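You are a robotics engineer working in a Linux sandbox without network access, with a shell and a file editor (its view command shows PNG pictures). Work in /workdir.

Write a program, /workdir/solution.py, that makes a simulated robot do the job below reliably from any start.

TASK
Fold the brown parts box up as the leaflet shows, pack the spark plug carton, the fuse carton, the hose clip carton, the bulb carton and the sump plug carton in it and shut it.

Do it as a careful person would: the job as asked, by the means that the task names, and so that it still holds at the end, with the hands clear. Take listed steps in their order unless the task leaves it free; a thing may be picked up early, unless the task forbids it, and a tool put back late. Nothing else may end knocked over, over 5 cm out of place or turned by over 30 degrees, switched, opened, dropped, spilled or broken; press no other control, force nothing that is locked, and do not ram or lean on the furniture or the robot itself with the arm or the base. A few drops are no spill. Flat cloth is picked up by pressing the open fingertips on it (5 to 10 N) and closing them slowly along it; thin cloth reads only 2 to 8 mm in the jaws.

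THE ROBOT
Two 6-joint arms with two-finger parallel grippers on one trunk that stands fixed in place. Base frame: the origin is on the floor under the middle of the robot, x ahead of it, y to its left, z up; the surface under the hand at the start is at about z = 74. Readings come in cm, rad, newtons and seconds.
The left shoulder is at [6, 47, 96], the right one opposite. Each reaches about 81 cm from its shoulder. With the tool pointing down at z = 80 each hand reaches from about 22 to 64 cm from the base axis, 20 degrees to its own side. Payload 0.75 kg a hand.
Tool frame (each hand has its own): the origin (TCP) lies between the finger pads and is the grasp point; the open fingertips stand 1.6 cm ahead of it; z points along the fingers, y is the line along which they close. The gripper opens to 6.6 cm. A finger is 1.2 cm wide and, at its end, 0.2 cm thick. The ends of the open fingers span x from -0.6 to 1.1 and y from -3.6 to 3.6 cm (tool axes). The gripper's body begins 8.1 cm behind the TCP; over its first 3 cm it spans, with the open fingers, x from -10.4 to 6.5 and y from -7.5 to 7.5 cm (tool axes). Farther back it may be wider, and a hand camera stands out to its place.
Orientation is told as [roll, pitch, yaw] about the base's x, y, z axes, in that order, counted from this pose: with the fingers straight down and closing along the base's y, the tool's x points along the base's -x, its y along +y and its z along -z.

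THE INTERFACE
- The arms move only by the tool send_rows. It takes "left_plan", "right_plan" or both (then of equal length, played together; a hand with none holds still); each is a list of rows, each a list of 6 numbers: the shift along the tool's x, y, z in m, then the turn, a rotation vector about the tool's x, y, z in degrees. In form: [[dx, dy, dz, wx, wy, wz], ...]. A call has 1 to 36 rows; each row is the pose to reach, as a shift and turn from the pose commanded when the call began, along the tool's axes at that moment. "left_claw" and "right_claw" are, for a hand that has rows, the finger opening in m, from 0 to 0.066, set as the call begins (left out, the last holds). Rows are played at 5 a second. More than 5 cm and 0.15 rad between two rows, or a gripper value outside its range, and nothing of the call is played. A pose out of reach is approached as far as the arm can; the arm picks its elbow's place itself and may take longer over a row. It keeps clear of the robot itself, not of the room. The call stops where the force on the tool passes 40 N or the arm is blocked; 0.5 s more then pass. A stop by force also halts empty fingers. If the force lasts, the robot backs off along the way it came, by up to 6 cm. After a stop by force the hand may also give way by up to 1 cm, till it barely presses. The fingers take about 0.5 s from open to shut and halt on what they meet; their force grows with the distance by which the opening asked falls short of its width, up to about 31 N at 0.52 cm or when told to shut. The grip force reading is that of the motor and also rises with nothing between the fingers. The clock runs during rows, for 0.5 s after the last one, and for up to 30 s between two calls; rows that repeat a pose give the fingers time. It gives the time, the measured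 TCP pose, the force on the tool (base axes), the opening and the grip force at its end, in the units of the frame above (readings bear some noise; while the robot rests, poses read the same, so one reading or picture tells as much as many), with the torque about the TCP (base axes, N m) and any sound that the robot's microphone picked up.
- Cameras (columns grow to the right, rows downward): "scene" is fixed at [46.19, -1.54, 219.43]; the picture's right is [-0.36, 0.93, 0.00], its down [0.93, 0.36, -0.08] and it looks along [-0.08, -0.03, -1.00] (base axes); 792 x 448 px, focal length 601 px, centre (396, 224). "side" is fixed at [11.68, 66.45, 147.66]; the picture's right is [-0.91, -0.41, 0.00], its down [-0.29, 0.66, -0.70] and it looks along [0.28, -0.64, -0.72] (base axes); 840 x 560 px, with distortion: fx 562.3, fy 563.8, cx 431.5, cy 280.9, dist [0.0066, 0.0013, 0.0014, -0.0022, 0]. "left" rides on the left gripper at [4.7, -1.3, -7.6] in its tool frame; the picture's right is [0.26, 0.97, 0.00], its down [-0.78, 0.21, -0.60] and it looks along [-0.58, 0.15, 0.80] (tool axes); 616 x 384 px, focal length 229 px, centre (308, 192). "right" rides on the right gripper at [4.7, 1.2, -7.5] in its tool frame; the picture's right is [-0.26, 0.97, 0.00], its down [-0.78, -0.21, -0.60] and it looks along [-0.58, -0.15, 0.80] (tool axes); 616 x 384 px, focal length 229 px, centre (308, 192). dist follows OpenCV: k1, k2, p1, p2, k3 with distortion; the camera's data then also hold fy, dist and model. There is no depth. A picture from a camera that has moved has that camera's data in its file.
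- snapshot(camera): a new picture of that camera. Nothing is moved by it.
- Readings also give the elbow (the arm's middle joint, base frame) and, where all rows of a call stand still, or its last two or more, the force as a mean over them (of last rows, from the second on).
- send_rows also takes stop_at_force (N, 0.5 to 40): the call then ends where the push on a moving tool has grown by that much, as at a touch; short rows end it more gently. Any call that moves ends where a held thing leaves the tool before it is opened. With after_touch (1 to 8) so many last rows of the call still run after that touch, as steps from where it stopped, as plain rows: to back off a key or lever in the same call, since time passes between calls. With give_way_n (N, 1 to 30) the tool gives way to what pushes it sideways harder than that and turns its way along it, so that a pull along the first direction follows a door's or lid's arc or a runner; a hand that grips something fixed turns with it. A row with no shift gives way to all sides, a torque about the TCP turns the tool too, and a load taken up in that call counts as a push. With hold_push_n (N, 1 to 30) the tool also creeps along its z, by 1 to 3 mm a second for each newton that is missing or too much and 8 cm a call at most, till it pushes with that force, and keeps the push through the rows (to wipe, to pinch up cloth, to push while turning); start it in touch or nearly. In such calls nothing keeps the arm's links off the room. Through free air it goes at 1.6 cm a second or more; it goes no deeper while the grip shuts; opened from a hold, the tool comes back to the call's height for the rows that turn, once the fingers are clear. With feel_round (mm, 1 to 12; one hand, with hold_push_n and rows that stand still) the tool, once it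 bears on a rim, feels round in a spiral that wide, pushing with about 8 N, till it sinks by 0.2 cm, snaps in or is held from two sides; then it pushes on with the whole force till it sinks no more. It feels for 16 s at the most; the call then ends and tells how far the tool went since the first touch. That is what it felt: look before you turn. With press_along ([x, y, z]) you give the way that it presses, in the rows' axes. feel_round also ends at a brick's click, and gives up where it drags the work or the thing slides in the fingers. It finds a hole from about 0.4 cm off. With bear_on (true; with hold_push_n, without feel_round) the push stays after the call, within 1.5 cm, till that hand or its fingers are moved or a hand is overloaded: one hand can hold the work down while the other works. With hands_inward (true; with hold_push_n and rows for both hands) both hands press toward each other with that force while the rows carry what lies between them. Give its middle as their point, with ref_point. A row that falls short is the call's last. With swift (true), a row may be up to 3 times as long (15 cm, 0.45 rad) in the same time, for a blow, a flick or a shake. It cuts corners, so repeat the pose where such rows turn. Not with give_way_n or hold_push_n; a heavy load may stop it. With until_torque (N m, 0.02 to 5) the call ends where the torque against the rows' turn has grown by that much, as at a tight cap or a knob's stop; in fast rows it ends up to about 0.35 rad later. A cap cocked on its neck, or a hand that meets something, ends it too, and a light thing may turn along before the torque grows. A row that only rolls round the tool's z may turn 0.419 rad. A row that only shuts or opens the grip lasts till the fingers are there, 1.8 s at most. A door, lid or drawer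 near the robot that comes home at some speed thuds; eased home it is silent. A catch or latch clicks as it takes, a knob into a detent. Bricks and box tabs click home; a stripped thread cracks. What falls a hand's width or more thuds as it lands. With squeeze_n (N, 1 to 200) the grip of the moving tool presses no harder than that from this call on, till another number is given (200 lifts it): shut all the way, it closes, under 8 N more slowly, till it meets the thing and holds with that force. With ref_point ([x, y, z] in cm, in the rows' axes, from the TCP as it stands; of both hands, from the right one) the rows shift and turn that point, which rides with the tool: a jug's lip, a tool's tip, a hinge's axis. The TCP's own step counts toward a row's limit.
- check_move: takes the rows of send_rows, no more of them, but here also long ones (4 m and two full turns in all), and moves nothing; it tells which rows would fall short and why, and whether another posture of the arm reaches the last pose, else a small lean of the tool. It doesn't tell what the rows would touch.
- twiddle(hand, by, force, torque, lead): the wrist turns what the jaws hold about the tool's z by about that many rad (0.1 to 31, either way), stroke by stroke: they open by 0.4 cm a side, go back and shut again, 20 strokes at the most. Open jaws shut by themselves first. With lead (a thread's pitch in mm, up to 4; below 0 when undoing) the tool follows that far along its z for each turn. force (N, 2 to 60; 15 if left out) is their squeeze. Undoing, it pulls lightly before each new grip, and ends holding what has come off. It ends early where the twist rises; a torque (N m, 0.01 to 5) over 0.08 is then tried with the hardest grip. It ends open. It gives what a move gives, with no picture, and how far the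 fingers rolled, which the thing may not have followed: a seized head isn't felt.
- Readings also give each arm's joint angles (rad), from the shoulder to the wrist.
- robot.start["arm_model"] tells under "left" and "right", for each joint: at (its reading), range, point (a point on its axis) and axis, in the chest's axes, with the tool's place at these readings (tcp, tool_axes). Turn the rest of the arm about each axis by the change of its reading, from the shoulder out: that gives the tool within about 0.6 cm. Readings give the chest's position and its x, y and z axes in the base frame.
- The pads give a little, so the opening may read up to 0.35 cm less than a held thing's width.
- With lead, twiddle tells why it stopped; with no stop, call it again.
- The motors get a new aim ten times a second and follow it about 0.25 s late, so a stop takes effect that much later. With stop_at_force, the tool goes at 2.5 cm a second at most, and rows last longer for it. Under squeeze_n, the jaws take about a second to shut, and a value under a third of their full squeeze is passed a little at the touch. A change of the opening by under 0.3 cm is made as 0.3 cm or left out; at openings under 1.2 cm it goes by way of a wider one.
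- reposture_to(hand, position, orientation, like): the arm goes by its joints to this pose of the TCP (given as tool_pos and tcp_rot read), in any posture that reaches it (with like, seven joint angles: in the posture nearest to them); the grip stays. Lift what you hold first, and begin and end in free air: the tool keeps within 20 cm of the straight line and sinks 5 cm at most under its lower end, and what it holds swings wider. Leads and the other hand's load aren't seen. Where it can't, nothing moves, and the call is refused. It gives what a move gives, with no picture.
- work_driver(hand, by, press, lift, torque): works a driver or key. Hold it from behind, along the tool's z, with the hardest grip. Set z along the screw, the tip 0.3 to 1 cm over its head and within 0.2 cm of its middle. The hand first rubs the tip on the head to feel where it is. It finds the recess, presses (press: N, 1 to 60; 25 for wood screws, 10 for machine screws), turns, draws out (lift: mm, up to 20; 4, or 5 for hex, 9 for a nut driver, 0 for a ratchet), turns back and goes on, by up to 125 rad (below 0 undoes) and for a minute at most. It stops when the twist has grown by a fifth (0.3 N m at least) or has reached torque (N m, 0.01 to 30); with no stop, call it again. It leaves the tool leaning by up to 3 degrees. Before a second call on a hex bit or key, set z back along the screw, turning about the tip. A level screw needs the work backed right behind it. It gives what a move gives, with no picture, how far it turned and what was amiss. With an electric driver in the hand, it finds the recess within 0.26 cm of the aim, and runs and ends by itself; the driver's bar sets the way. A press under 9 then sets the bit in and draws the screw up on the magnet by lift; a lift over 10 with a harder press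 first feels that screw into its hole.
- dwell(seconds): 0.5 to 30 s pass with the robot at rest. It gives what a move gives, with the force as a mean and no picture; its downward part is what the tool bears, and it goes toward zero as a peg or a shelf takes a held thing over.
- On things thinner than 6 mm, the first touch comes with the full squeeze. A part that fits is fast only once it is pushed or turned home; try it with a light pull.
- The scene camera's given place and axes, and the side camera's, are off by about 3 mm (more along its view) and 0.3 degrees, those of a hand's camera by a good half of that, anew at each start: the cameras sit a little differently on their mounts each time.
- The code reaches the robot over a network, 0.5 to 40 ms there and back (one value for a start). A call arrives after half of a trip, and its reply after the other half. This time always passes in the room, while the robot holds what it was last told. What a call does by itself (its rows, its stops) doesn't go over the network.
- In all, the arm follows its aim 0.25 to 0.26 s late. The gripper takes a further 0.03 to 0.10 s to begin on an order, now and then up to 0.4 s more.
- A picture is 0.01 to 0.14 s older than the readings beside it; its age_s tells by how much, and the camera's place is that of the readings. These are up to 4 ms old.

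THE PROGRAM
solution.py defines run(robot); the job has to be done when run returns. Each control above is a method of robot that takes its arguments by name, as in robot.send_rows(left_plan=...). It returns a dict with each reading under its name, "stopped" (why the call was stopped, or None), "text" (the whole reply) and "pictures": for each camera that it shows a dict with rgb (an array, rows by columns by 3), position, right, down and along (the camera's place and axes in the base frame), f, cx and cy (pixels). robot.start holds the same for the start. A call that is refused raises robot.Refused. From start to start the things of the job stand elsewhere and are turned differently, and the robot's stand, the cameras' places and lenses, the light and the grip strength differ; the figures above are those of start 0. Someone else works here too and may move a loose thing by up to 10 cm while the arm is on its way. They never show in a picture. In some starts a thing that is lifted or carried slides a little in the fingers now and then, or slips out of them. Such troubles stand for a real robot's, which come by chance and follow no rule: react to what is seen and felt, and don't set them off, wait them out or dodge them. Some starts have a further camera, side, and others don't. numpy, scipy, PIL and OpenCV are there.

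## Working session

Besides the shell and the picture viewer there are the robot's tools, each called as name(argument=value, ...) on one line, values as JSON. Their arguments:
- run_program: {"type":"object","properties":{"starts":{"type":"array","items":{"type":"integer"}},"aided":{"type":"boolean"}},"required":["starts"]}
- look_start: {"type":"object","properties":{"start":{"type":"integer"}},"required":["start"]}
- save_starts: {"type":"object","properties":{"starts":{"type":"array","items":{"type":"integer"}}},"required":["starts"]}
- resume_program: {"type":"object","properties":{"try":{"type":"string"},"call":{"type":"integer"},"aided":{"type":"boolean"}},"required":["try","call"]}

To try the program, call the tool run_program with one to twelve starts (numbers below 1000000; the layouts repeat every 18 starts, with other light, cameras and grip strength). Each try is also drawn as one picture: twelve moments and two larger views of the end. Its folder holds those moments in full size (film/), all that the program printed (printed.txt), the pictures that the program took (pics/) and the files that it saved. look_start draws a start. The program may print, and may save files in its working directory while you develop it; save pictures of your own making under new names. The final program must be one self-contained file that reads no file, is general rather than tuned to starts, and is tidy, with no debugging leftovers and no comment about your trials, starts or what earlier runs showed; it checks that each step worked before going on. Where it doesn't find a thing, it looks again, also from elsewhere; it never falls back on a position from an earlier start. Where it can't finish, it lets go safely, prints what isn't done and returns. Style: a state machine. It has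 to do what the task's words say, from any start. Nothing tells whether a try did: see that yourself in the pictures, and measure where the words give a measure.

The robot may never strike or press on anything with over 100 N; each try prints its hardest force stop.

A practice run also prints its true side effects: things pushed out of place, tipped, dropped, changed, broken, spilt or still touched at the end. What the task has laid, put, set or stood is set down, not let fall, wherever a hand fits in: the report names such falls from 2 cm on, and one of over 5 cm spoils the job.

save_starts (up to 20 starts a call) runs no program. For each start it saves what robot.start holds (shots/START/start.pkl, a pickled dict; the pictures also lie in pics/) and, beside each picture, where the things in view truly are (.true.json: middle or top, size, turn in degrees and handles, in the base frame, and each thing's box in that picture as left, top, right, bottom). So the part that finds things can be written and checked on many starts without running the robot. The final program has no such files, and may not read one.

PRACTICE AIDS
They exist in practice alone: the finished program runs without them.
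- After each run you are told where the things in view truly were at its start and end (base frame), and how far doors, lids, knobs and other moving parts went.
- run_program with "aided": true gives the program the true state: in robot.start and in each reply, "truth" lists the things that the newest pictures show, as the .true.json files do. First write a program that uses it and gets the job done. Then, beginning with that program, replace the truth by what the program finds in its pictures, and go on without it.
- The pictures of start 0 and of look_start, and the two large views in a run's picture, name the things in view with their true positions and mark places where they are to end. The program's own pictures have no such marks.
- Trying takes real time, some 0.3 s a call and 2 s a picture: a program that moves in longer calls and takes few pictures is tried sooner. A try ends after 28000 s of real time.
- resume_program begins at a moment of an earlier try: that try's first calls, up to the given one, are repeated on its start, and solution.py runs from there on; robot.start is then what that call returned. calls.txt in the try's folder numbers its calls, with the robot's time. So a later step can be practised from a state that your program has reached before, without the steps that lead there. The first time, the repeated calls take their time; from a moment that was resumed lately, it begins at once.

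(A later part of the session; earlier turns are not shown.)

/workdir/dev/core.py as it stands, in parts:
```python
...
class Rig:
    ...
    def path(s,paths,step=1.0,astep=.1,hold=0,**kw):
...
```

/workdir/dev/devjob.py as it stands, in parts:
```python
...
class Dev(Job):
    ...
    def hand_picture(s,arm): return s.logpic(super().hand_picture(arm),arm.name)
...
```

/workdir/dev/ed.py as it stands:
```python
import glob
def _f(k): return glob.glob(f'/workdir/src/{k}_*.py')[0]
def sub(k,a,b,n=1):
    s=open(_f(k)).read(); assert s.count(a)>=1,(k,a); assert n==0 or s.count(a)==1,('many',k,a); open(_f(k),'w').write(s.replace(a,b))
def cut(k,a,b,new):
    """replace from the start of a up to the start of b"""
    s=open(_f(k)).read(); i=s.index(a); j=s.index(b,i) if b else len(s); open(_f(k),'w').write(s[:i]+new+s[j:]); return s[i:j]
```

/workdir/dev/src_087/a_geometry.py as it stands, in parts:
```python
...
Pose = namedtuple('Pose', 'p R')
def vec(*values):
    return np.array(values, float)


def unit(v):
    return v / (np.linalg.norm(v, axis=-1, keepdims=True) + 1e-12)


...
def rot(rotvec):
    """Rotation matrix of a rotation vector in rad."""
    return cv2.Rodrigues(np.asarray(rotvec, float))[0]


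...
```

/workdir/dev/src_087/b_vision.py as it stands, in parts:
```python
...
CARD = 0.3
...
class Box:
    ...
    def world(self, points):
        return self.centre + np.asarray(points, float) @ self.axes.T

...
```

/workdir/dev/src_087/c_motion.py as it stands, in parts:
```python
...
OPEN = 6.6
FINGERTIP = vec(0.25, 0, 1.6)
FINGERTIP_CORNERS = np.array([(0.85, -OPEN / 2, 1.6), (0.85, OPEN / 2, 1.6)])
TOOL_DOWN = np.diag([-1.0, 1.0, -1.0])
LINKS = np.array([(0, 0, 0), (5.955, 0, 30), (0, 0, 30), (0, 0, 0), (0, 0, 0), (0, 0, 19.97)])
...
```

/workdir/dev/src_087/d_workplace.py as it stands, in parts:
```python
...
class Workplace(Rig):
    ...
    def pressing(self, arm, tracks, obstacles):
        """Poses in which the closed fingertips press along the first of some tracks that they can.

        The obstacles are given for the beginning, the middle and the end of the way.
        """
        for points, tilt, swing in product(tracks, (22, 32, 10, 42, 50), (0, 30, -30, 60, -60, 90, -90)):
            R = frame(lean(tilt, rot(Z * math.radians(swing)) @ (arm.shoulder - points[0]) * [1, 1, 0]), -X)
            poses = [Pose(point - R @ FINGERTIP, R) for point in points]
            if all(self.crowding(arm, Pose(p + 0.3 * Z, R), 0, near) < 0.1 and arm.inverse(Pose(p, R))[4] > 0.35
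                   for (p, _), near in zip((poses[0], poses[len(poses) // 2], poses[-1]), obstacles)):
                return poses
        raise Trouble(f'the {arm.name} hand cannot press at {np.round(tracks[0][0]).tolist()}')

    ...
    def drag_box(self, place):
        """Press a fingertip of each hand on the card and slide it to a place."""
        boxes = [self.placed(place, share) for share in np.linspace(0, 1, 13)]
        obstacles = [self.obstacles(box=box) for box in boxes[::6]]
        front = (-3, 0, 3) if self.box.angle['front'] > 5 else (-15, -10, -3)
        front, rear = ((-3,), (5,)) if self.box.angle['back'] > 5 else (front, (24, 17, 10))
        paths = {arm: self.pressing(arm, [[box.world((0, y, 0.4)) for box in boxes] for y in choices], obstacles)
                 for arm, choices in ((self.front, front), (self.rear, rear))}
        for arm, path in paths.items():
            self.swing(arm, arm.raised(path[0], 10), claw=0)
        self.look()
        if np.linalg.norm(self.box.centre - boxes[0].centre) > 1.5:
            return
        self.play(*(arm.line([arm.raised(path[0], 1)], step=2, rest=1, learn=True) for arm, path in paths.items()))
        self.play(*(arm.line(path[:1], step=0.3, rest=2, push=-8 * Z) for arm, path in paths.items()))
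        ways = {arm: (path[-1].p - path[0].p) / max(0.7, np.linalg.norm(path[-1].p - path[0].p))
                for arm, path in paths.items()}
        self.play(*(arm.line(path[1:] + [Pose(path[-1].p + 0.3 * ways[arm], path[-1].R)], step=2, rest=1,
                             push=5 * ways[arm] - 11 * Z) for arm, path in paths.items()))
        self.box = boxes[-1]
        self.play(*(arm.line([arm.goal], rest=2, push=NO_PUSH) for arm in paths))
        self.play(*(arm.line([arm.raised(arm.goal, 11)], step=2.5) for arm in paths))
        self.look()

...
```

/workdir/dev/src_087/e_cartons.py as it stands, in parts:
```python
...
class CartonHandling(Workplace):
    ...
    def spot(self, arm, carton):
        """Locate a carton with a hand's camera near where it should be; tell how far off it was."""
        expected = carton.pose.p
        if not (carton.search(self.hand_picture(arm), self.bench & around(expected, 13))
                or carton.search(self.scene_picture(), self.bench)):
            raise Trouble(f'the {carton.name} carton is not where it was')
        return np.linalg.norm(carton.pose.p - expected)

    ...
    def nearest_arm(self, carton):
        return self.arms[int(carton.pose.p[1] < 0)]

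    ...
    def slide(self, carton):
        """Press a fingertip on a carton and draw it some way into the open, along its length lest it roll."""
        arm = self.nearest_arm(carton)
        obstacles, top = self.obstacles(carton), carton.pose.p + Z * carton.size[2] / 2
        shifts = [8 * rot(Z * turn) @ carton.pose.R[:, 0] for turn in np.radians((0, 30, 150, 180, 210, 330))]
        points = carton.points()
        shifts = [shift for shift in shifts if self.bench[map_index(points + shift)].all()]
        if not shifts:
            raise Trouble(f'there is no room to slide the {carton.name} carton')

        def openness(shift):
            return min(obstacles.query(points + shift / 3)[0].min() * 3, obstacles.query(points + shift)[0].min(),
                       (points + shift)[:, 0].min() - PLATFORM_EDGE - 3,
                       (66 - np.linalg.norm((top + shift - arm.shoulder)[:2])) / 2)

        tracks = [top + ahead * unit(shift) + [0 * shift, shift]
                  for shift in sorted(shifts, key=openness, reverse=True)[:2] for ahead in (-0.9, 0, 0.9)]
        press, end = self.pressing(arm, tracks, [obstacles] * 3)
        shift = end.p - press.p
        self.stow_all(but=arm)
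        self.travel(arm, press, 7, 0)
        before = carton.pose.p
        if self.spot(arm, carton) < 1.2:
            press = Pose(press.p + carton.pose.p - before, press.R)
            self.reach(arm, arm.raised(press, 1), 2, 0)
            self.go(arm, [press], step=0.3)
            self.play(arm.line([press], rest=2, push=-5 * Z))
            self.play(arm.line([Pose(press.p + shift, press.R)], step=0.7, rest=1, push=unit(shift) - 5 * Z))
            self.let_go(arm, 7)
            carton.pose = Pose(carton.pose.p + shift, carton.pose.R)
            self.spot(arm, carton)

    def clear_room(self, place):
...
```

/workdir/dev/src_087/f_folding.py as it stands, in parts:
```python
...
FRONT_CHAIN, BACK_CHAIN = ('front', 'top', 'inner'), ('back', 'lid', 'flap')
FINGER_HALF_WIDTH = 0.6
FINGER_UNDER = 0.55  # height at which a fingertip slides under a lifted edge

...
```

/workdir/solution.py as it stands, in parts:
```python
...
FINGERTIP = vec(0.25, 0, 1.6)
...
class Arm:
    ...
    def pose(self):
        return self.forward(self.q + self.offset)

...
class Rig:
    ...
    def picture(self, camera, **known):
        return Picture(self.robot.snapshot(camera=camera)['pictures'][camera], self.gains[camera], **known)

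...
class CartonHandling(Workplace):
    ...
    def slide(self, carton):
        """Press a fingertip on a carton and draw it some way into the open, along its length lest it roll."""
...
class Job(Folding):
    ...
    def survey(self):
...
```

View /workdir/dev/v.png

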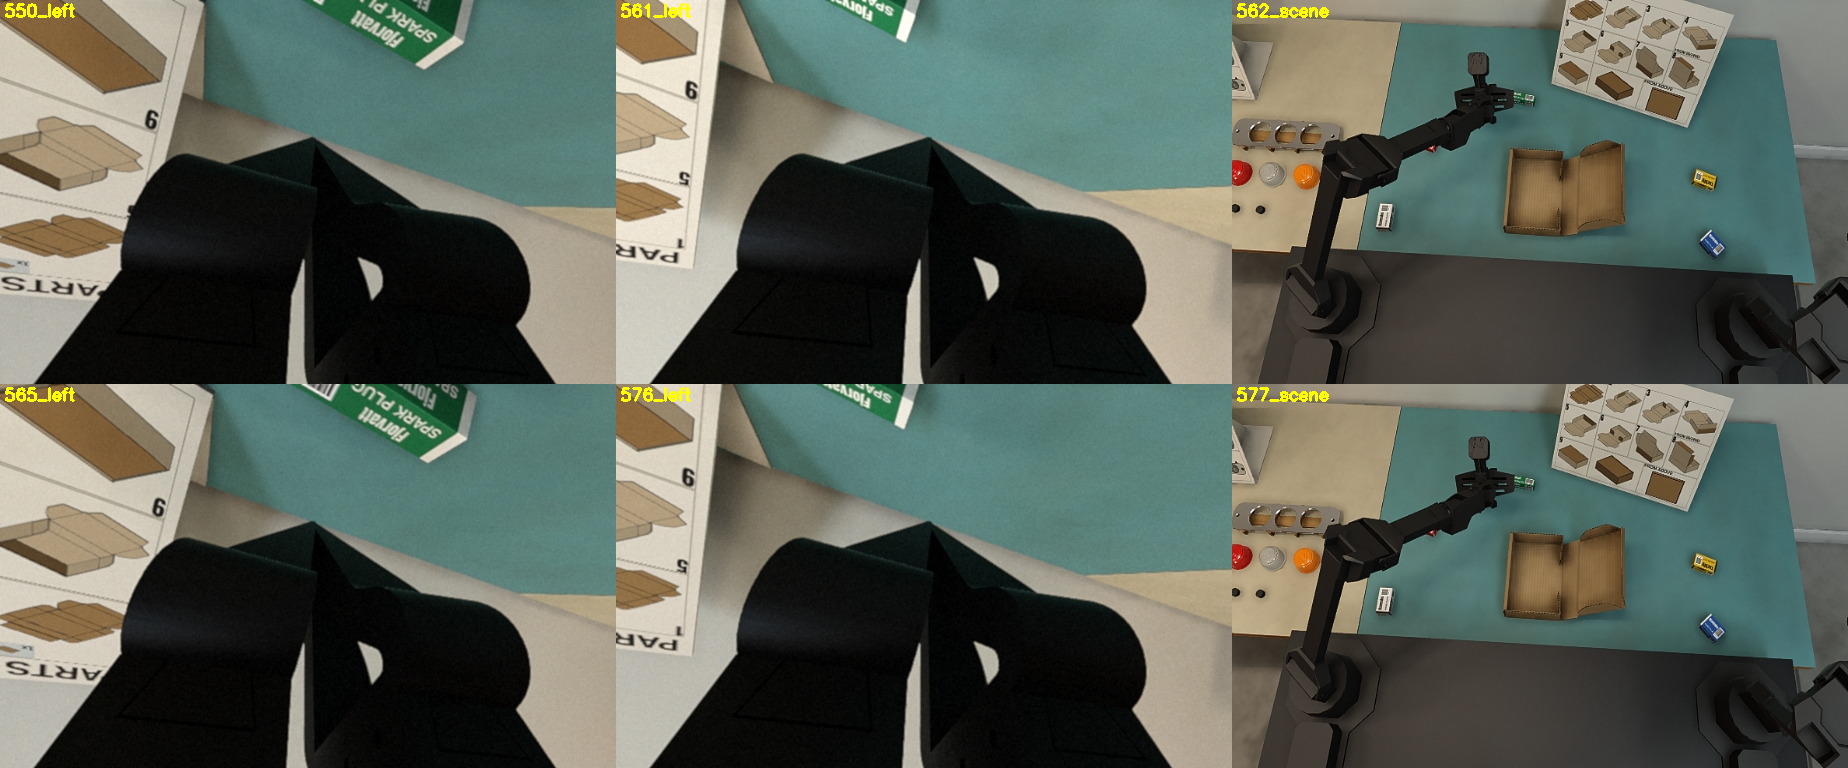

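```bash
cd /workdir/dev; sed -n 80,140p devjob.py; cat > stub.py <<'E'
import sys; sys.path.insert(0,'/workdir/dev')
from devjob import *
@practice
def run(g):
    g.survey()
    c=g.cartons[0]
    play=g.play
    def spy(*plans,**o):
        play(*plans,**o)
        a=plans[0].arm
        if a.goal.p[2]<80:
            tip=a.pose.p+a.pose.R@FINGERTIP; g.hand_picture(a); g.picture('scene')
            print('   n',g.robot.n,'tip',tip,'goal tip',a.goal.p+a.goal.R@FINGERTIP,'F',a.force,'push',a.push,'q',a.q,'true',g.robot.T['spark plug carton']['centre'])
    g.play=spy
    for k in range(2): g.slide(c)
E
cp stub.py ../solution.py
```

```text
def traced(name):
    def f(s,*a,**k):
        args=[x if isinstance(x,(int,str)) else round(x,1) if isinstance(x,float) else x.name if hasattr(x,'name') else x if type(x) is tuple else '' for x in a]
        print('  '*len(s.stack)+f'{name}{[x for x in args if x!=""] or ""} @{s.robot.n} t={s.robot.clock:.0f}'); s.keep(name)
        s.stack.append(name)
        try: return getattr(Job,name)(s,*a,**k)
        finally: s.stack.pop()
    return f
for name in [x.name.lower() for x in State]+'come_clear take_stock drag_box set_aside slide transfer set_down hold_down start_panel raise_side crease_side turn_front_ear sweep_back_ear raise_front roll_front clamp_front latch_front turn_wing iron_wing crease_flap raise_back sweep_lid tuck_flap press_lid pack_carton'.split():
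    if hasattr(Job,name): setattr(Dev,name,traced(name))
def practice(body):
    def run(robot):
        sys.stdout=open('out.txt','w',buffering=1); t0=time.time(); g=Dev(robot)
        try: body(g)
        except SystemError as e: print('ABORT',e)
        except Exception: print(traceback.format_exc()[-1500:])
        g.keep('end'); print('end @%d t=%.0f real %.0f cpu %.0f'%(g.robot.n,g.robot.clock,time.time()-t0,time.process_time()))
    return run
def loadlog(run,name='log.pkl'):
    f=open(glob.glob(f'/workdir/runs/{run}*/{name}')[0],'rb'); L=[]
    while True:
        try: L.append(pickle.load(f))
        except EOFError: return L

def startno(): return int(os.getcwd().rsplit('start',1)[1])
def watched(g,name,hinges,cams=('scene',)):
    f=getattr(g,name)
    def w(*a,**k):
        g.robot.watch=hinges; g.robot.cams=list(cams)
        try: return f(*a,**k)
        finally: g.robot.watch=None
    setattr(g,name,w)
```

run_program(starts=[67,211,229,247], aided=true)

```text
start 67: the program ran to its end; ended at 118 s after 92 calls; force stops 0; side effects: none; picture: runs/088_start67/film.png
truly, at the start (base frame, cm): brown parts box middle [41.0, -6.7, 74.1], turned 158.0 degrees; spark plug carton middle [63.8, 8.3, 75.1], turned -98.0 degrees; brown parts box inside top [41.0, -6.9, 74.3], turned 158.0 degrees; fuse carton middle [45.0, 23.2, 75.0], turned 165.0 degrees; hose clip carton middle [21.8, 28.9, 75.2], turned -90.0 degrees; bulb carton middle [42.5, -44.6, 75.1], turned 72.0 degrees; sump plug carton middle [25.9, -45.2, 75.1], turned -138.0 degrees; brown parts box right front ear middle [32.9, 7.3, 74.1], turned to -0.0 degrees (shut 90.0, open 0.0); brown parts box lid middle [33.7, -24.9, 74.1], turned to -0.0 degrees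 (shut 90.0, open 0.0); brown parts box back wall middle [37.3, -16.1, 74.1], turned to -0.0 degrees (shut 90.0, open 0.0); brown parts box left lid wing middle [44.5, -29.6, 74.1], turned to 0.0 degrees (shut 90.0, open 0.0); brown parts box lid flap middle [30.4, -33.4, 74.1], turned to 0.0 degrees (shut 90.0, open 0.0); brown parts box wall top middle [45.9, 5.4, 74.1], turned to -0.0 degrees (shut 90.0, open 0.0); brown parts box right lid wing middle [22.8, -20.9, 74.1], turned to 0.0 degrees (shut 90.0, open 0.0); brown parts box inner wall middle [47.0, 8.1, 74.1], turned to -0.0 degrees (shut 90.0, open 0.0); brown parts box left back ear middle [49.2, -20.8, 74.1], turned to 0.0 degrees (shut 90.0, open 0.0)
truly, at the end (base frame, cm): brown parts box middle [41.0, -6.7, 74.1], turned 158.0 degrees; spark plug carton middle [63.9, 8.3, 75.1], turned -98.0 degrees; brown parts box inside top [41.0, -6.9, 74.3], turned 158.0 degrees; fuse carton middle [45.0, 23.2, 75.0], turned 165.0 degrees; hose clip carton middle [21.8, 28.9, 75.2], turned -90.0 degrees; bulb carton middle [42.5, -44.6, 75.1], turned 72.0 degrees; sump plug carton middle [25.9, -45.2, 75.1], turned -138.0 degrees; brown parts box inner wall middle [47.0, 8.1, 74.1], turned to -0.0 degrees (shut 90.0, open 0.0); brown parts box wall top middle [45.9, 5.4, 74.1], turned to -0.0 degrees (shut 90.0, open 0.0); brown parts box left front ear middle [56.6, -2.2, 74.1], turned to -0.0 degrees (shut 90.0, open 0.0); brown parts box front wall middle [44.8, 2.6, 74.1], turned to -0.0 degrees (shut 90.0, open 0.0); brown parts box left side middle [52.9, -11.5, 74.1], turned to 0.0 degrees (shut 90.0, open 0.0); brown parts box right front ear middle [32.9, 7.3, 74.1], turned to -0.0 degrees (shut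 90.0, open 0.0); brown parts box right side middle [29.1, -2.0, 74.1], turned to 0.0 degrees (shut 90.0, open 0.0); brown parts box left back ear middle [49.2, -20.8, 74.1], turned to 0.0 degrees (shut 90.0, open 0.0); brown parts box back wall middle [37.3, -16.1, 74.1], turned to -0.0 degrees (shut 90.0, open 0.0)
truly, parts that move: brown parts box right front ear turns from 90 (shut) to 0 (open) degrees: -0 at the start, -0 to -0 on the way, -0 at the end; brown parts box lid turns from 90 (shut) to 0 (open) degrees: -0 at the start, -0 to -0 on the way, -0 at the end; brown parts box back wall turns from 90 (shut) to 0 (open) degrees: -0 at the start, -0 to -0 on the way, -0 at the end; brown parts box left lid wing turns from 90 (shut) to 0 (open) degrees: 0 at the start, 0 to 0 on the way, 0 at the end; brown parts box lid flap turns from 90 (shut) to 0 (open) degrees: 0 at the start, 0 to 0 on the way, 0 at the end; brown parts box wall top turns from 90 (shut) to 0 (open) degrees: -0 at the start, -0 to -0 on the way, -0 at the end; brown parts box right lid wing turns from 90 (shut) to 0 (open) degrees: 0 at the start, 0 to 0 on the way, 0 at the end; brown parts box inner wall turns from 90 (shut) to 0 (open) degrees: -0 at the start, -0 to -0 on the way, -0 at the end

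start 211: the program ran to its end; ended at 113 s after 88 calls; force stops 0; side effects: none; picture: runs/088_start211/film.png
truly, at the start (base frame, cm): brown parts box middle [41.0, -6.7, 74.1], turned 158.0 degrees; spark plug carton middle [63.8, 8.3, 75.1], turned -98.0 degrees; brown parts box inside top [41.0, -6.9, 74.3], turned 158.0 degrees; fuse carton middle [45.0, 23.2, 75.0], turned 165.0 degrees; hose clip carton middle [21.8, 28.9, 75.2], turned -90.0 degrees; bulb carton middle [42.5, -44.6, 75.1], turned 72.0 degrees; sump plug carton middle [25.9, -45.2, 75.1], turned -138.0 degrees; brown parts box right front ear middle [32.9, 7.3, 74.1], turned to -0.0 degrees (shut 90.0, open 0.0); brown parts box right side middle [29.1, -2.0, 74.1], turned to 0.0 degrees (shut 90.0, open 0.0); brown parts box front wall middle [44.8, 2.6, 74.1], turned to -0.0 degrees (shut 90.0, open 0.0); brown parts box wall top middle [45.9, 5.4, 74.1], turned to -0.0 degrees (shut 90.0, open 0.0); brown parts box inner wall middle [47.0, 8.1, 74.1], turned to -0.0 degrees (shut 90.0, open 0.0); brown parts box lid middle [33.7, -24.9, 74.1], turned to -0.0 degrees (shut 90.0, open 0.0); brown parts box back wall middle [37.3, -16.1, 74.1], turned to -0.0 degrees (shut 90.0, open 0.0); brown parts box left lid wing middle [44.5, -29.6, 74.1], turned to 0.0 degrees (shut 90.0, open 0.0); brown parts box left back ear middle [49.2, -20.8, 74.1], turned to 0.0 degrees (shut 90.0, open 0.0)
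truly, at the end (base frame, cm): brown parts box middle [41.0, -6.7, 74.1], turned 158.0 degrees; spark plug carton middle [59.6, 23.0, 75.1], turned -98.0 degrees; brown parts box inside top [41.0, -6.9, 74.3], turned 158.0 degrees; fuse carton middle [45.0, 23.2, 75.0], turned 165.0 degrees; hose clip carton middle [21.8, 28.9, 75.2], turned -90.0 degrees; bulb carton middle [42.5, -44.6, 75.1], turned 72.0 degrees; sump plug carton middle [25.9, -45.2, 75.1], turned -138.0 degrees; brown parts box inner wall middle [47.0, 8.1, 74.1], turned to -0.0 degrees (shut 90.0, open 0.0); brown parts box wall top middle [45.9, 5.4, 74.1], turned to -0.0 degrees (shut 90.0, open 0.0); brown parts box front wall middle [44.8, 2.6, 74.1], turned to -0.0 degrees (shut 90.0, open 0.0); brown parts box left front ear middle [56.6, -2.2, 74.1], turned to -0.0 degrees (shut 90.0, open 0.0); brown parts box right front ear middle [32.9, 7.3, 74.1], turned to -0.0 degrees (shut 90.0, open 0.0); brown parts box left side middle [52.9, -11.5, 74.1], turned to 0.0 degrees (shut 90.0, open 0.0); brown parts box right side middle [29.1, -2.0, 74.1], turned to 0.0 degrees (shut 90.0, open 0.0); brown parts box lid flap middle [30.4, -33.4, 74.1], turned to 0.0 degrees (shut 90.0, open 0.0)
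truly, parts that move: brown parts box right front ear turns from 90 (shut) to 0 (open) degrees: -0 at the start, -0 to -0 on the way, -0 at the end; brown parts box right side turns from 90 (shut) to 0 (open) degrees: 0 at the start, 0 to 0 on the way, 0 at the end; brown parts box front wall turns from 90 (shut) to 0 (open) degrees: -0 at the start, -0 to -0 on the way, -0 at the end; brown parts box wall top turns from 90 (shut) to 0 (open) degrees: -0 at the start, -0 to -0 on the way, -0 at the end; brown parts box inner wall turns from 90 (shut) to 0 (open) degrees: -0 at the start, -0 to -0 on the way, -0 at the end; brown parts box lid turns from 90 (shut) to 0 (open) degrees: -0 at the start, -0 to -0 on the way, -0 at the end; brown parts box back wall turns from 90 (shut) to 0 (open) degrees: -0 at the start, -0 to -0 on the way, -0 at the end; brown parts box left lid wing turns from 90 (shut) to 0 (open) degrees: 0 at the start, 0 to 0 on the way, 0 at the end

start 229: the program ran to its end; ended at 111 s after 85 calls; force stops 0; side effects: none; picture: runs/088_start229/film.png
truly, at the start (base frame, cm): brown parts box middle [41.0, -6.7, 74.1], turned 158.0 degrees; spark plug carton middle [63.8, 8.3, 75.1], turned -98.0 degrees; brown parts box inside top [41.0, -6.9, 74.3], turned 158.0 degrees; fuse carton middle [45.0, 23.2, 75.0], turned 165.0 degrees; hose clip carton middle [21.8, 28.9, 75.2], turned -90.0 degrees; bulb carton middle [42.5, -44.6, 75.1], turned 72.0 degrees; sump plug carton middle [25.9, -45.2, 75.1], turned -138.0 degrees; brown parts box back wall middle [37.3, -16.1, 74.1], turned to -0.0 degrees (shut 90.0, open 0.0); brown parts box lid middle [33.7, -24.9, 74.1], turned to -0.0 degrees (shut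 90.0, open 0.0); brown parts box left back ear middle [49.2, -20.8, 74.1], turned to 0.0 degrees (shut 90.0, open 0.0); brown parts box left lid wing middle [44.5, -29.6, 74.1], turned to 0.0 degrees (shut 90.0, open 0.0); brown parts box right lid wing middle [22.8, -20.9, 74.1], turned to 0.0 degrees (shut 90.0, open 0.0); brown parts box right back ear middle [25.4, -11.3, 74.1], turned to 0.0 degrees (shut 90.0, open 0.0); brown parts box lid flap middle [30.4, -33.4, 74.1], turned to 0.0 degrees (shut 90.0, open 0.0); brown parts box left side middle [52.9, -11.5, 74.1], turned to 0.0 degrees (shut 90.0, open 0.0); brown parts box right front ear middle [32.9, 7.3, 74.1], turned to -0.0 degrees (shut 90.0, open 0.0)
truly, at the end (base frame, cm): brown parts box middle [41.0, -6.7, 74.1], turned 158.0 degrees; spark plug carton middle [58.1, 23.6, 75.1], turned -97.0 degrees; brown parts box inside top [41.0, -6.9, 74.3], turned 158.0 degrees; fuse carton middle [45.0, 23.2, 75.0], turned 165.0 degrees; hose clip carton middle [21.8, 28.9, 75.2], turned -90.0 degrees; bulb carton middle [42.5, -44.6, 75.1], turned 72.0 degrees; sump plug carton middle [25.9, -45.2, 75.1], turned -138.0 degrees; brown parts box inner wall middle [47.0, 8.1, 74.1], turned to -0.0 degrees (shut 90.0, open 0.0); brown parts box wall top middle [45.9, 5.4, 74.1], turned to -0.0 degrees (shut 90.0, open 0.0); brown parts box front wall middle [44.8, 2.6, 74.1], turned to -0.0 degrees (shut 90.0, open 0.0); brown parts box left front ear middle [56.6, -2.2, 74.1], turned to -0.0 degrees (shut 90.0, open 0.0); brown parts box right front ear middle [32.9, 7.3, 74.1], turned to -0.0 degrees (shut 90.0, open 0.0); brown parts box left side middle [52.9, -11.5, 74.1], turned to 0.0 degrees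 (shut 90.0, open 0.0); brown parts box right side middle [29.1, -2.0, 74.1], turned to 0.0 degrees (shut 90.0, open 0.0); brown parts box lid flap middle [30.4, -33.4, 74.1], turned to 0.0 degrees (shut 90.0, open 0.0)
truly, parts that move: brown parts box back wall turns from 90 (shut) to 0 (open) degrees: -0 at the start, -0 to -0 on the way, -0 at the end; brown parts box lid turns from 90 (shut) to 0 (open) degrees: -0 at the start, -0 to -0 on the way, -0 at the end; brown parts box left back ear turns from 90 (shut) to 0 (open) degrees: 0 at the start, 0 to 0 on the way, 0 at the end; brown parts box left lid wing turns from 90 (shut) to 0 (open) degrees: 0 at the start, 0 to 0 on the way, 0 at the end; brown parts box right lid wing turns from 90 (shut) to 0 (open) degrees: 0 at the start, 0 to 0 on the way, 0 at the end; brown parts box right back ear turns from 90 (shut) to 0 (open) degrees: 0 at the start, 0 to 0 on the way, 0 at the end; brown parts box lid flap turns from 90 (shut) to 0 (open) degrees: 0 at the start, 0 to 0 on the way, 0 at the end; brown parts box left side turns from 90 (shut) to 0 (open) degrees: 0 at the start, 0 to 0 on the way, 0 at the end

start 247: the program ran to its end; ended at 115 s after 85 calls; force stops 0; side effects: none; picture: runs/088_start247/film.png
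truly, at the start (base frame, cm): brown parts box middle [41.0, -6.7, 74.1], turned 158.0 degrees; spark plug carton middle [63.8, 8.3, 75.1], turned -98.0 degrees; brown parts box inside top [41.0, -6.9, 74.3], turned 158.0 degrees; fuse carton middle [45.0, 23.2, 75.0], turned 165.0 degrees; hose clip carton middle [21.8, 28.9, 75.2], turned -90.0 degrees; bulb carton middle [42.5, -44.6, 75.1], turned 72.0 degrees; sump plug carton middle [25.9, -45.2, 75.1], turned -138.0 degrees; brown parts box lid middle [33.7, -24.9, 74.1], turned to -0.0 degrees (shut 90.0, open 0.0); brown parts box back wall middle [37.3, -16.1, 74.1], turned to -0.0 degrees (shut 90.0, open 0.0); brown parts box left lid wing middle [44.5, -29.6, 74.1], turned to 0.0 degrees (shut 90.0, open 0.0); brown parts box right front ear middle [32.9, 7.3, 74.1], turned to -0.0 degrees (shut 90.0, open 0.0); brown parts box left back ear middle [49.2, -20.8, 74.1], turned to 0.0 degrees (shut 90.0, open 0.0); brown parts box lid flap middle [30.4, -33.4, 74.1], turned to 0.0 degrees (shut 90.0, open 0.0); brown parts box right lid wing middle [22.8, -20.9, 74.1], turned to 0.0 degrees (shut 90.0, open 0.0); brown parts box right side middle [29.1, -2.0, 74.1], turned to 0.0 degrees (shut 90.0, open 0.0); brown parts box right back ear middle [25.4, -11.3, 74.1], turned to 0.0 degrees (shut 90.0, open 0.0)
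truly, at the end (base frame, cm): brown parts box middle [41.0, -6.7, 74.1], turned 158.0 degrees; spark plug carton middle [63.6, 11.9, 75.1], turned -101.0 degrees; brown parts box inside top [41.0, -6.9, 74.3], turned 158.0 degrees; fuse carton middle [45.0, 23.2, 75.0], turned 165.0 degrees; hose clip carton middle [21.8, 28.9, 75.2], turned -90.0 degrees; bulb carton middle [42.5, -44.6, 75.1], turned 72.0 degrees; sump plug carton middle [25.9, -45.2, 75.1], turned -138.0 degrees; brown parts box inner wall middle [47.0, 8.1, 74.1], turned to -0.0 degrees (shut 90.0, open 0.0); brown parts box wall top middle [45.9, 5.4, 74.1], turned to -0.0 degrees (shut 90.0, open 0.0); brown parts box left front ear middle [56.6, -2.2, 74.1], turned to -0.0 degrees (shut 90.0, open 0.0); brown parts box front wall middle [44.8, 2.6, 74.1], turned to -0.0 degrees (shut 90.0, open 0.0); brown parts box left side middle [52.9, -11.5, 74.1], turned to 0.0 degrees (shut 90.0, open 0.0); brown parts box right front ear middle [32.9, 7.3, 74.1], turned to -0.0 degrees (shut 90.0, open 0.0); brown parts box right side middle [29.1, -2.0, 74.1], turned to 0.0 degrees (shut 90.0, open 0.0); brown parts box left back ear middle [49.2, -20.8, 74.1], turned to 0.0 degrees (shut 90.0, open 0.0); leaflet middle [72.9, -23.7, 87.3], turned -106.0 degrees
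truly, parts that move: brown parts box lid turns from 90 (shut) to 0 (open) degrees: -0 at the start, -0 to -0 on the way, -0 at the end; brown parts box back wall turns from 90 (shut) to 0 (open) degrees: -0 at the start, -0 to -0 on the way, -0 at the end; brown parts box left lid wing turns from 90 (shut) to 0 (open) degrees: 0 at the start, 0 to 0 on the way, 0 at the end; brown parts box right front ear turns from 90 (shut) to 0 (open) degrees: -0 at the start, -0 to -0 on the way, -0 at the end; brown parts box left back ear turns from 90 (shut) to 0 (open) degrees: 0 at the start, 0 to 0 on the way, 0 at the end; brown parts box lid flap turns from 90 (shut) to 0 (open) degrees: 0 at the start, 0 to 0 on the way, 0 at the end; brown parts box right lid wing turns from 90 (shut) to 0 (open) degrees: 0 at the start, 0 to 0 on the way, 0 at the end; brown parts box right side turns from 90 (shut) to 0 (open) degrees: 0 at the start, 0 to 0 on the way, 0 at the end
```

```bash
cd /workdir; cp dev/sol_087.py solution.py; for n in 67 211 229 247; do echo == $n; sed -n '/^slide/,$p' runs/088_start$n/out.txt | cut -c1-230; done
```

```text
== 67
slide['spark plug'] @34 t=70
      spot@37 moved 0.4 spark plug [63.46  8.09 75.15] [9.  2.3 2.3] err [-0.34 -0.21  0.05] 0 tilt 0
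   n 41 tip [63.74  7.33 77.05] goal tip [63.81  7.26 77.3 ] F [-2.5  3.5  3. ] push [0. 0. 0.] q [ 0.73  1.11  0.9  -0.92  0.63  1.47] true [63.8, 8.3, 75.1]
   n 44 tip [63.8   7.24 77.62] goal tip [63.81  7.26 77.3 ] F [ 4.2 -3.2 -1.8] push [0. 0. 0.] q [ 0.73  1.09  0.91 -0.94  0.62  1.48] true [63.8, 8.3, 75.1]
   n 47 tip [63.78  7.31 77.19] goal tip [63.81  7.26 77.3 ] F [-3.7  3.4  1.1] push [0. 0. 0.] q [ 0.73  1.1   0.91 -0.94  0.62  1.49] true [63.8, 8.3, 75.1]
   n 50 tip [63.97  7.09 76.8 ] goal tip [63.81  7.26 76.3 ] F [-2.   2.1  4. ] push [0. 0. 0.] q [ 0.73  1.12  0.89 -0.96  0.62  1.5 ] true [63.8, 8.3, 75.1]
   n 53 tip [63.98  6.93 76.74] goal tip [63.81  7.26 76.3 ] F [-1.2  0.6 10.9] push [ 0.  0. -5.] q [ 0.73  1.12  0.89 -0.96  0.61  1.52] true [63.8, 8.3, 75.1]
   n 56 tip [60.37 15.29 75.  ] goal tip [60.75 14.65 76.3 ] F [ 2.6 -2.9 -1.6] push [-0.38  0.92 -5.  ] q [ 0.66  0.9   1.41 -1.37  0.46  1.96] true [63.8, 8.3, 75.1]
   n 59 tip [60.68 15.   75.94] goal tip [60.75 14.65 76.3 ] F [ 0.9 -0.1 -2. ] push [0. 0. 0.] q [ 0.66  0.89  1.42 -1.4   0.46  1.98] true [63.8, 8.3, 75.1]
      spot@61 moved 7.9 spark plug [63.75  8.32 75.15] [9.  2.3 2.3] err [-0.05  0.02  0.05] 1 tilt 0
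slide['spark plug'] @61 t=99
      spot@64 moved 0.1 spark plug [63.69  8.21 75.15] [9.  2.3 2.3] err [-0.11 -0.09  0.05] 1 tilt 0
   n 68 tip [63.75  7.05 77.17] goal tip [64.03  7.38 77.3 ] F [-2.8  2.9  2. ] push [0. 0. 0.] q [ 0.73  1.11  0.89 -0.92  0.63  1.45] true [63.8, 8.3, 75.1]
   n 71 tip [64.19  7.52 77.23] goal tip [64.03  7.38 77.3 ] F [ 0.4 -1.  -1. ] push [0. 0. 0.] q [ 0.73  1.11  0.89 -0.93  0.62  1.48] true [63.8, 8.3, 75.1]
   n 74 tip [64.06  7.58 77.18] goal tip [64.03  7.38 77.3 ] F [ 2.1 -1.6 -2. ] push [0. 0. 0.] q [ 0.73  1.11  0.89 -0.92  0.63  1.46] true [63.8, 8.3, 75.1]
   n 77 tip [64.01  7.35 77.34] goal tip [64.03  7.38 77.3 ] F [ 3.1 -3.7 -3.3] push [0. 0. 0.] q [ 0.73  1.11  0.9  -0.95  0.62  1.48] true [63.8, 8.3, 75.1]
   n 80 tip [64.01  7.07 76.81] goal tip [64.03  7.38 76.3 ] F [-3.   2.6  3. ] push [0. 0. 0.] q [ 0.73  1.12  0.89 -0.95  0.61  1.49] true [63.8, 8.3, 75.1]
   n 83 tip [64.14  7.01 76.74] goal tip [64.03  7.38 76.3 ] F [-0.9  1.7  8. ] push [ 0.  0. -5.] q [ 0.73  1.13  0.89 -0.96  0.61  1.5 ] true [63.8, 8.3, 75.1]
   n 86 tip [60.72 15.52 75.24] goal tip [60.97 14.77 76.3 ] F [ 2.2 -1.4 -2.3] push [-0.38  0.92 -5.  ] q [ 0.65  0.9   1.41 -1.39  0.45  1.96] true [63.9, 8.3, 75.1]
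   n 89 tip [60.85 15.44 76.1 ] goal tip [60.97 14.77 76.3 ] F [ 1.1  0.3 -2.2] push [0. 0. 0.] q [ 0.65  0.88  1.42 -1.39  0.45  1.96] true [63.9, 8.3, 75.1]
      spot@92 moved 8.2 spark plug [64.07  8.17 75.15] [9.  2.3 2.3] err [ 0.17 -0.13  0.05] -3 tilt 0
end @92 t=117 real 179 cpu 18
== 211
slide['spark plug'] @34 t=71
      spot@37 moved 0.6 spark plug [63.5   8.01 75.15] [9.  2.3 2.3] err [-0.3  -0.29  0.05] -0 tilt 0
   n 41 tip [63.01  7.8  77.11] goal tip [63.03  7.69 77.3 ] F [-4.3  3.1  1.9] push [0. 0. 0.] q [0.58 1.1  0.76 0.03 0.74 0.69] true [63.8, 8.3, 75.1]
   n 44 tip [63.18  7.48 77.35] goal tip [63.03  7.69 77.3 ] F [ 5.7 -4.3 -2. ] push [0. 0. 0.] q [0.59 1.09 0.77 0.04 0.71 0.69] true [63.8, 8.3, 75.1]
   n 47 tip [62.92  7.73 77.3 ] goal tip [63.03  7.69 77.3 ] F [ 4.8 -3.3 -1.4] push [0. 0. 0.] q [0.58 1.08 0.8  0.03 0.71 0.7 ] true [63.8, 8.3, 75.1]
   n 50 tip [63.69  7.19 76.47] goal tip [63.8   7.16 76.3 ] F [-4.3  3.6  3.7] push [0. 0. 0.] q [0.59 1.15 0.68 0.03 0.75 0.7 ] true [63.9, 8.2, 75.1]
   n 53 tip [63.69  7.14 76.45] goal tip [63.8   7.16 76.3 ] F [0.7 0.  5. ] push [ 0.  0. -5.] q [0.59 1.15 0.68 0.03 0.75 0.7 ] true [63.9, 8.2, 75.1]
   n 56 tip [60.71 15.73 75.43] goal tip [61.08 14.69 76.3 ] F [ 2.6 -2.  -0.5] push [-0.34  0.94 -5.  ] q [0.48 0.88 1.26 0.15 0.48 0.52] true [62.5, 15.3, 75.1]
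   n 59 tip [60.83 15.49 75.94] goal tip [61.08 14.69 76.3 ] F [ 1.  -0.4 -2.1] push [0. 0. 0.] q [0.49 0.88 1.26 0.14 0.47 0.53] true [62.7, 15.3, 75.1]
      spot@61 moved 1.7 spark plug [62.43 15.12 75.15] [9.  2.3 2.3] err [-0.27 -0.18  0.05] -1 tilt 90
slide['spark plug'] @61 t=98
      spot@64 moved 0.0 spark plug [62.44 15.11 75.15] [9.  2.3 2.3] err [-0.26 -0.19  0.05] -1 tilt 90
   n 68 tip [62.67 14.23 77.16] goal tip [62.77 14.27 77.3 ] F [ 0.4 -0.6  0.7] push [0. 0. 0.] q [0.5  1.04 0.81 0.04 0.91 0.57] true [62.7, 15.3, 75.1]
   n 71 tip [62.89 14.47 77.23] goal tip [62.77 14.27 77.3 ] F [ 5.3 -3.4 -0.6] push [0. 0. 0.] q [0.5  1.04 0.81 0.04 0.91 0.57] true [62.7, 15.3, 75.1]
   n 74 tip [62.84 14.36 77.29] goal tip [62.77 14.27 77.3 ] F [ 5.4 -2.1 -1.7] push [0. 0. 0.] q [0.5  1.04 0.82 0.04 0.91 0.57] true [62.7, 15.3, 75.1]
   n 77 tip [62.69 14.3  76.36] goal tip [62.77 14.27 76.3 ] F [1.1 0.1 1.9] push [0. 0. 0.] q [0.5  1.05 0.83 0.04 0.88 0.57] true [62.7, 15.3, 75.1]
   n 80 tip [62.73 14.29 76.27] goal tip [62.77 14.27 76.3 ] F [ 1.  -0.2 10.5] push [ 0.  0. -5.] q [0.5  1.05 0.84 0.04 0.87 0.57] true [62.7, 15.3, 75.1]
   n 83 tip [59.64 21.97 76.29] goal tip [59.87 21.73 76.3 ] F [ 3.7 -4.   1.7] push [-0.36  0.93 -5.  ] q [0.4  0.81 1.31 0.11 0.65 0.42] true [59.6, 23.0, 75.1]
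   n 86 tip [59.65 22.06 76.3 ] goal tip [59.87 21.73 76.3 ] F [ 0.4  0.2 -0.1] push [0. 0. 0.] q [0.4  0.81 1.31 0.11 0.65 0.42] true [59.6, 23.0, 75.1]
      spot@88 moved 0.4 spark plug [59.36 22.94 75.15] [9.  2.3 2.3] err [-0.24 -0.06  0.05] -1 tilt 90
end @88 t=113 real 167 cpu 12
== 229
slide['spark plug'] @34 t=71
      spot@37 moved 0.2 spark plug [63.5   8.13 75.15] [9.  2.3 2.3] err [-0.3  -0.17  0.05] 1 tilt 0
   n 41 tip [62.77  7.25 77.29] goal tip [63.08  7.77 77.3 ] F [-2.2  1.8  0.9] push [0. 0. 0.] q [0.59 1.09 0.78 0.04 0.72 0.69] true [63.8, 8.3, 75.1]
   n 44 tip [63.39  8.31 77.23] goal tip [63.08  7.77 77.3 ] F [ 4.2 -3.  -2.7] push [0. 0. 0.] q [0.57 1.09 0.78 0.04 0.72 0.69] true [63.8, 8.3, 75.1]
   n 47 tip [63.1   7.91 77.23] goal tip [63.08  7.77 77.3 ] F [ 4.9 -4.1 -1.6] push [0. 0. 0.] q [0.58 1.08 0.79 0.04 0.71 0.69] true [63.8, 8.3, 75.1]
   n 50 tip [62.95  7.77 77.07] goal tip [63.08  7.77 77.3 ] F [-4.4  4.1  1.4] push [0. 0. 0.] q [0.58 1.09 0.78 0.04 0.72 0.69] true [63.8, 8.3, 75.1]
   n 53 tip [63.69  7.23 76.42] goal tip [63.79  7.28 76.3 ] F [-5.5  3.4  2.5] push [0. 0. 0.] q [0.58 1.15 0.67 0.04 0.76 0.69] true [63.9, 8.2, 75.1]
   n 56 tip [63.81  7.13 76.37] goal tip [63.79  7.28 76.3 ] F [0.5 1.  8.5] push [ 0.  0. -5.] q [0.59 1.16 0.67 0.04 0.76 0.69] true [63.9, 8.1, 75.1]
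   n 59 tip [61.02 14.78 76.37] goal tip [61.17 14.83 76.3 ] F [ 4.3 -2.7  2.3] push [-0.33  0.94 -5.  ] q [0.49 0.88 1.23 0.15 0.48 0.51] true [61.1, 15.8, 75.1]
   n 62 tip [61.06 14.87 76.35] goal tip [61.17 14.83 76.3 ] F [ 1.1 -0.6 -0.4] push [0. 0. 0.] q [0.49 0.88 1.23 0.14 0.48 0.52] true [61.1, 15.9, 75.1]
      spot@64 moved 0.1 spark plug [60.97 15.77 75.15] [9.  2.3 2.3] err [-0.13 -0.13  0.05] 0 tilt 0
slide['spark plug'] @64 t=99
      spot@67 moved 0.1 spark plug [61.06 15.79 75.15] [9.  2.3 2.3] err [-0.04 -0.11  0.05] 0 tilt 0
   n 71 tip [61.45 14.86 77.38] goal tip [61.41 14.96 77.3 ] F [ 0.6 -0.2  0.3] push [0. 0. 0.] q [0.51 0.97 0.95 0.04 0.84 0.57] true [61.1, 15.9, 75.1]
   n 74 tip [61.21 14.89 76.3 ] goal tip [61.41 14.96 76.3 ] F [-2.5  2.2  3.7] push [0. 0. 0.] q [0.51 0.98 0.98 0.04 0.8  0.57] true [61.1, 15.9, 75.1]
   n 77 tip [61.27 14.86 76.3 ] goal tip [61.41 14.96 76.3 ] F [-1.  -0.2  8.1] push [ 0.  0. -5.] q [0.51 0.98 0.98 0.04 0.8  0.57] true [61.2, 15.9, 75.1]
   n 80 tip [58.14 22.5  76.27] goal tip [58.36 22.36 76.3 ] F [ 3.6 -3.5  2.7] push [-0.38  0.92 -5.  ] q [0.41 0.76 1.41 0.11 0.59 0.41] true [58.0, 23.5, 75.1]
   n 83 tip [58.21 22.59 76.32] goal tip [58.36 22.36 76.3 ] F [ 1.7 -1.3 -1. ] push [0. 0. 0.] q [0.4  0.76 1.41 0.11 0.58 0.42] true [58.1, 23.6, 75.1]
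      spot@85 moved 0.3 spark plug [57.98 23.53 75.15] [9.  2.3 2.3] err [-0.12 -0.07  0.05] -1 tilt 0
end @85 t=112 real 158 cpu 12
== 247
slide['spark plug'] @34 t=71
      spot@37 moved 0.1 spark plug [63.78  8.38 75.15] [9.  2.3 2.3] err [-0.02  0.08  0.05] 1 tilt 0
   n 41 tip [63.94  7.23 77.21] goal tip [64.15  7.56 77.3 ] F [-2.2  1.4  1. ] push [0. 0. 0.] q [ 0.73  1.1   0.9  -0.92  0.62  1.46] true [63.8, 8.3, 75.1]
   n 44 tip [64.26  7.84 77.12] goal tip [64.15  7.56 77.3 ] F [ 2.  -2.5 -1.9] push [0. 0. 0.] q [ 0.72  1.1   0.91 -0.93  0.61  1.47] true [63.8, 8.3, 75.1]
   n 47 tip [64.18  7.81 77.25] goal tip [64.15  7.56 77.3 ] F [-0.1  0.3 -2. ] push [0. 0. 0.] q [ 0.72  1.1   0.91 -0.93  0.62  1.47] true [63.8, 8.3, 75.1]
   n 50 tip [64.24  7.47 77.56] goal tip [64.15  7.56 77.3 ] F [ 1.7 -1.4 -1.5] push [0. 0. 0.] q [ 0.73  1.1   0.9  -0.93  0.62  1.48] true [63.8, 8.3, 75.1]
   n 53 tip [64.16  7.25 76.71] goal tip [64.15  7.56 76.3 ] F [-2.8  3.1  2.7] push [0. 0. 0.] q [ 0.73  1.12  0.9  -0.95  0.6   1.5 ] true [63.8, 8.3, 75.1]
   n 56 tip [64.14  7.15 76.64] goal tip [64.15  7.56 76.3 ] F [-1.8  0.8  8. ] push [ 0.  0. -5.] q [ 0.73  1.12  0.9  -0.94  0.6   1.5 ] true [63.8, 8.3, 75.1]
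   n 59 tip [60.58 15.43 75.25] goal tip [60.88 14.86 76.3 ] F [ 3.  -2.3 -1.7] push [-0.41  0.91 -5.  ] q [ 0.66  0.89  1.42 -1.38  0.46  1.96] true [63.8, 8.3, 75.1]
   n 62 tip [60.87 15.26 76.22] goal tip [60.88 14.86 76.3 ] F [ 1.5 -0.5 -1.8] push [0. 0. 0.] q [ 0.65  0.88  1.42 -1.39  0.45  1.98] true [63.8, 8.3, 75.1]
      spot@64 moved 8.0 spark plug [63.63  8.31 75.15] [9.  2.3 2.3] err [-0.17  0.01  0.05] -3 tilt 0
slide['spark plug'] @64 t=100
      spot@67 moved 0.1 spark plug [63.53  8.35 75.15] [9.  2.3 2.3] err [-0.27  0.05  0.05] -0 tilt 0
   n 71 tip [63.1   7.95 77.31] goal tip [63.19  7.92 77.3 ] F [-3.7  1.9  1.1] push [0. 0. 0.] q [0.58 1.08 0.79 0.05 0.72 0.69] true [63.8, 8.3, 75.1]
   n 74 tip [63.78  7.48 76.36] goal tip [63.82  7.49 76.3 ] F [-6.3  3.3  3.8] push [0. 0. 0.] q [0.58 1.14 0.7  0.05 0.74 0.69] true [64.1, 8.1, 75.1]
   n 77 tip [63.81  7.47 76.34] goal tip [63.82  7.49 76.3 ] F [-6.1  2.5  8.9] push [ 0.  0. -5.] q [0.58 1.15 0.68 0.05 0.75 0.69] true [64.1, 8.1, 75.1]
   n 80 tip [60.8  16.02 74.88] goal tip [61.26 15.07 76.3 ] F [ 3.9 -1.8 -2.6] push [-0.32  0.95 -5.  ] q [0.48 0.89 1.25 0.15 0.48 0.51] true [63.6, 11.9, 75.1]
   n 83 tip [61.17 15.87 75.69] goal tip [61.26 15.07 76.3 ] F [ 0.3  0.5 -0.6] push [0. 0. 0.] q [0.48 0.88 1.25 0.15 0.47 0.52] true [63.6, 11.9, 75.1]
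      spot@85 moved 4.7 spark plug [63.48 11.94 75.15] [9.  2.3 2.3] err [-0.12  0.04  0.05] -1 tilt 90
end @85 t=115 real 162 cpu 14
```

```bash
cd /workdir/dev; grep -n "^class Carton" -A22 ../src/b_*.py; grep -n "FINGER_HALF_WIDTH" ../src/*.py; cat > e3.py <<'E'
from ed import *
sub('f','''FINGER_HALF_WIDTH = 0.6
''','')
sub('c','''FINGERTIP = vec(0.25, 0, 1.6)
''','''FINGERTIP = vec(0.25, 0, 1.6)
FINGER_HALF_WIDTH = 0.6
''')
sub('d','''        """Poses in which the closed fingertips press along the first of some tracks that they can.
''','''        """Poses in which the closed fingertips' lower corner presses along the first of some tracks that it can.
''')
sub('d','''            poses = [Pose(point - R @ FINGERTIP, R) for point in points]
''','''            corner = FINGERTIP - X * FINGER_HALF_WIDTH * np.clip(4 * R[2, 0], -1, 1)
            poses = [Pose(point - R @ corner, R) for point in points]
''')
sub('d','box.world((0, y, 0.4)) for box in boxes]','box.world((0, y, CARD)) for box in boxes]')
sub('e','''        """Press a fingertip on a carton and draw it some way into the open, along its length lest it roll."""
        arm = self.nearest_arm(carton)
        obstacles, top = self.obstacles(carton), carton.pose.p + Z * carton.size[2] / 2
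        shifts = [8 * rot(Z * turn) @ carton.pose.R[:, 0] for turn in np.radians((0, 30, 150, 180, 210, 330))]
''','''        """Press a fingertip on a carton and draw it some way into the open.

        Lest it roll, it goes more or less lengthwise and is pressed on the half that trails.
        """
        arm, (length, width, _) = self.nearest_arm(carton), carton.pose.R.T
        obstacles, top = self.obstacles(carton), carton.pose.p + Z * carton.size[2] / 2
        turns = (0, 180) if carton.balked else (0, 30, 150, 180, 210, 330)
        shifts = [8 * rot(Z * turn) @ length for turn in np.radians(turns)]
''')
sub('e','''        tracks = [top + ahead * unit(shift) + [0 * shift, shift]
                  for shift in sorted(shifts, key=openness, reverse=True)[:2] for ahead in (-0.9, 0, 0.9)]
''','''        tracks = [top + ahead * length * np.sign(shift @ length) - 0.15 * width * (shift @ width) + [0 * shift, shift]
                  for shift in sorted(shifts, key=openness, reverse=True)[:2] for ahead in (-0.5, 0.5, 1.5)]
''')
sub('e','''            carton.pose = Pose(carton.pose.p + shift, carton.pose.R)
            self.spot(arm, carton)
''','''            carton.pose = Pose(carton.pose.p + shift, carton.pose.R)
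            carton.balked = self.spot(arm, carton) > 5 and not carton.balked
''')
E
python e3.py
```

```text
408:class Carton:
409-    """One carton: size is along the axes of its pose, length first and height last."""
410-
411-    def __init__(self, name):
412-        self.name, self.colour, self.size = name, CARTONS[name][0], vec(*CARTONS[name][1])
413-        self.pose = None
414-
415-    def points(self, pose=None):
416-        pose = pose or self.pose
417-        return pose.p + grid(*zip(-self.size / 2, self.size / 2), step=0.4) @ pose.R.T
418-
419-    def outline_match(self, picture, centres, axes, margin):
420-        """For many poses, the share of the silhouette with ground outside it and none inside."""
421-        eye = np.einsum('nji,nj->ni', axes, picture.pose.p - centres)[:, None]
422-        point = EDGE_POINT * self.size / 2
423-        on_outline = dot(eye - point, EDGE_FACE_A) * dot(eye - point, EDGE_FACE_B) < 0
424-        across = unit(np.cross(np.cross(EDGE_FACE_A, EDGE_FACE_B), eye - point))
425-        across *= margin * np.sign(dot(across, EDGE_FACE_A + EDGE_FACE_B))[..., None]
426-        outside, inside = (picture.project(centres[:, None] + each @ axes.transpose(0, 2, 1))
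427-                           for each in (point + across, point - across))
428-        seen = on_outline * picture.sample('clear', outside)
429-        contrast = picture.sample('ground', outside) - picture.sample('ground', inside)
430-        return dot(contrast, seen) / np.maximum(seen.sum(1), 0.8 * on_outline.sum(1))
../src/f_folding.py:8:FINGER_HALF_WIDTH = 0.6
../src/f_folding.py:39:            return self.edge_tip(edge, radius + FINGER_HALF_WIDTH * abs(sin(yaw)),
../src/f_folding.py:40:                                 height - FINGER_HALF_WIDTH * sin(aside), aside=aside, yaw=yaw)
```

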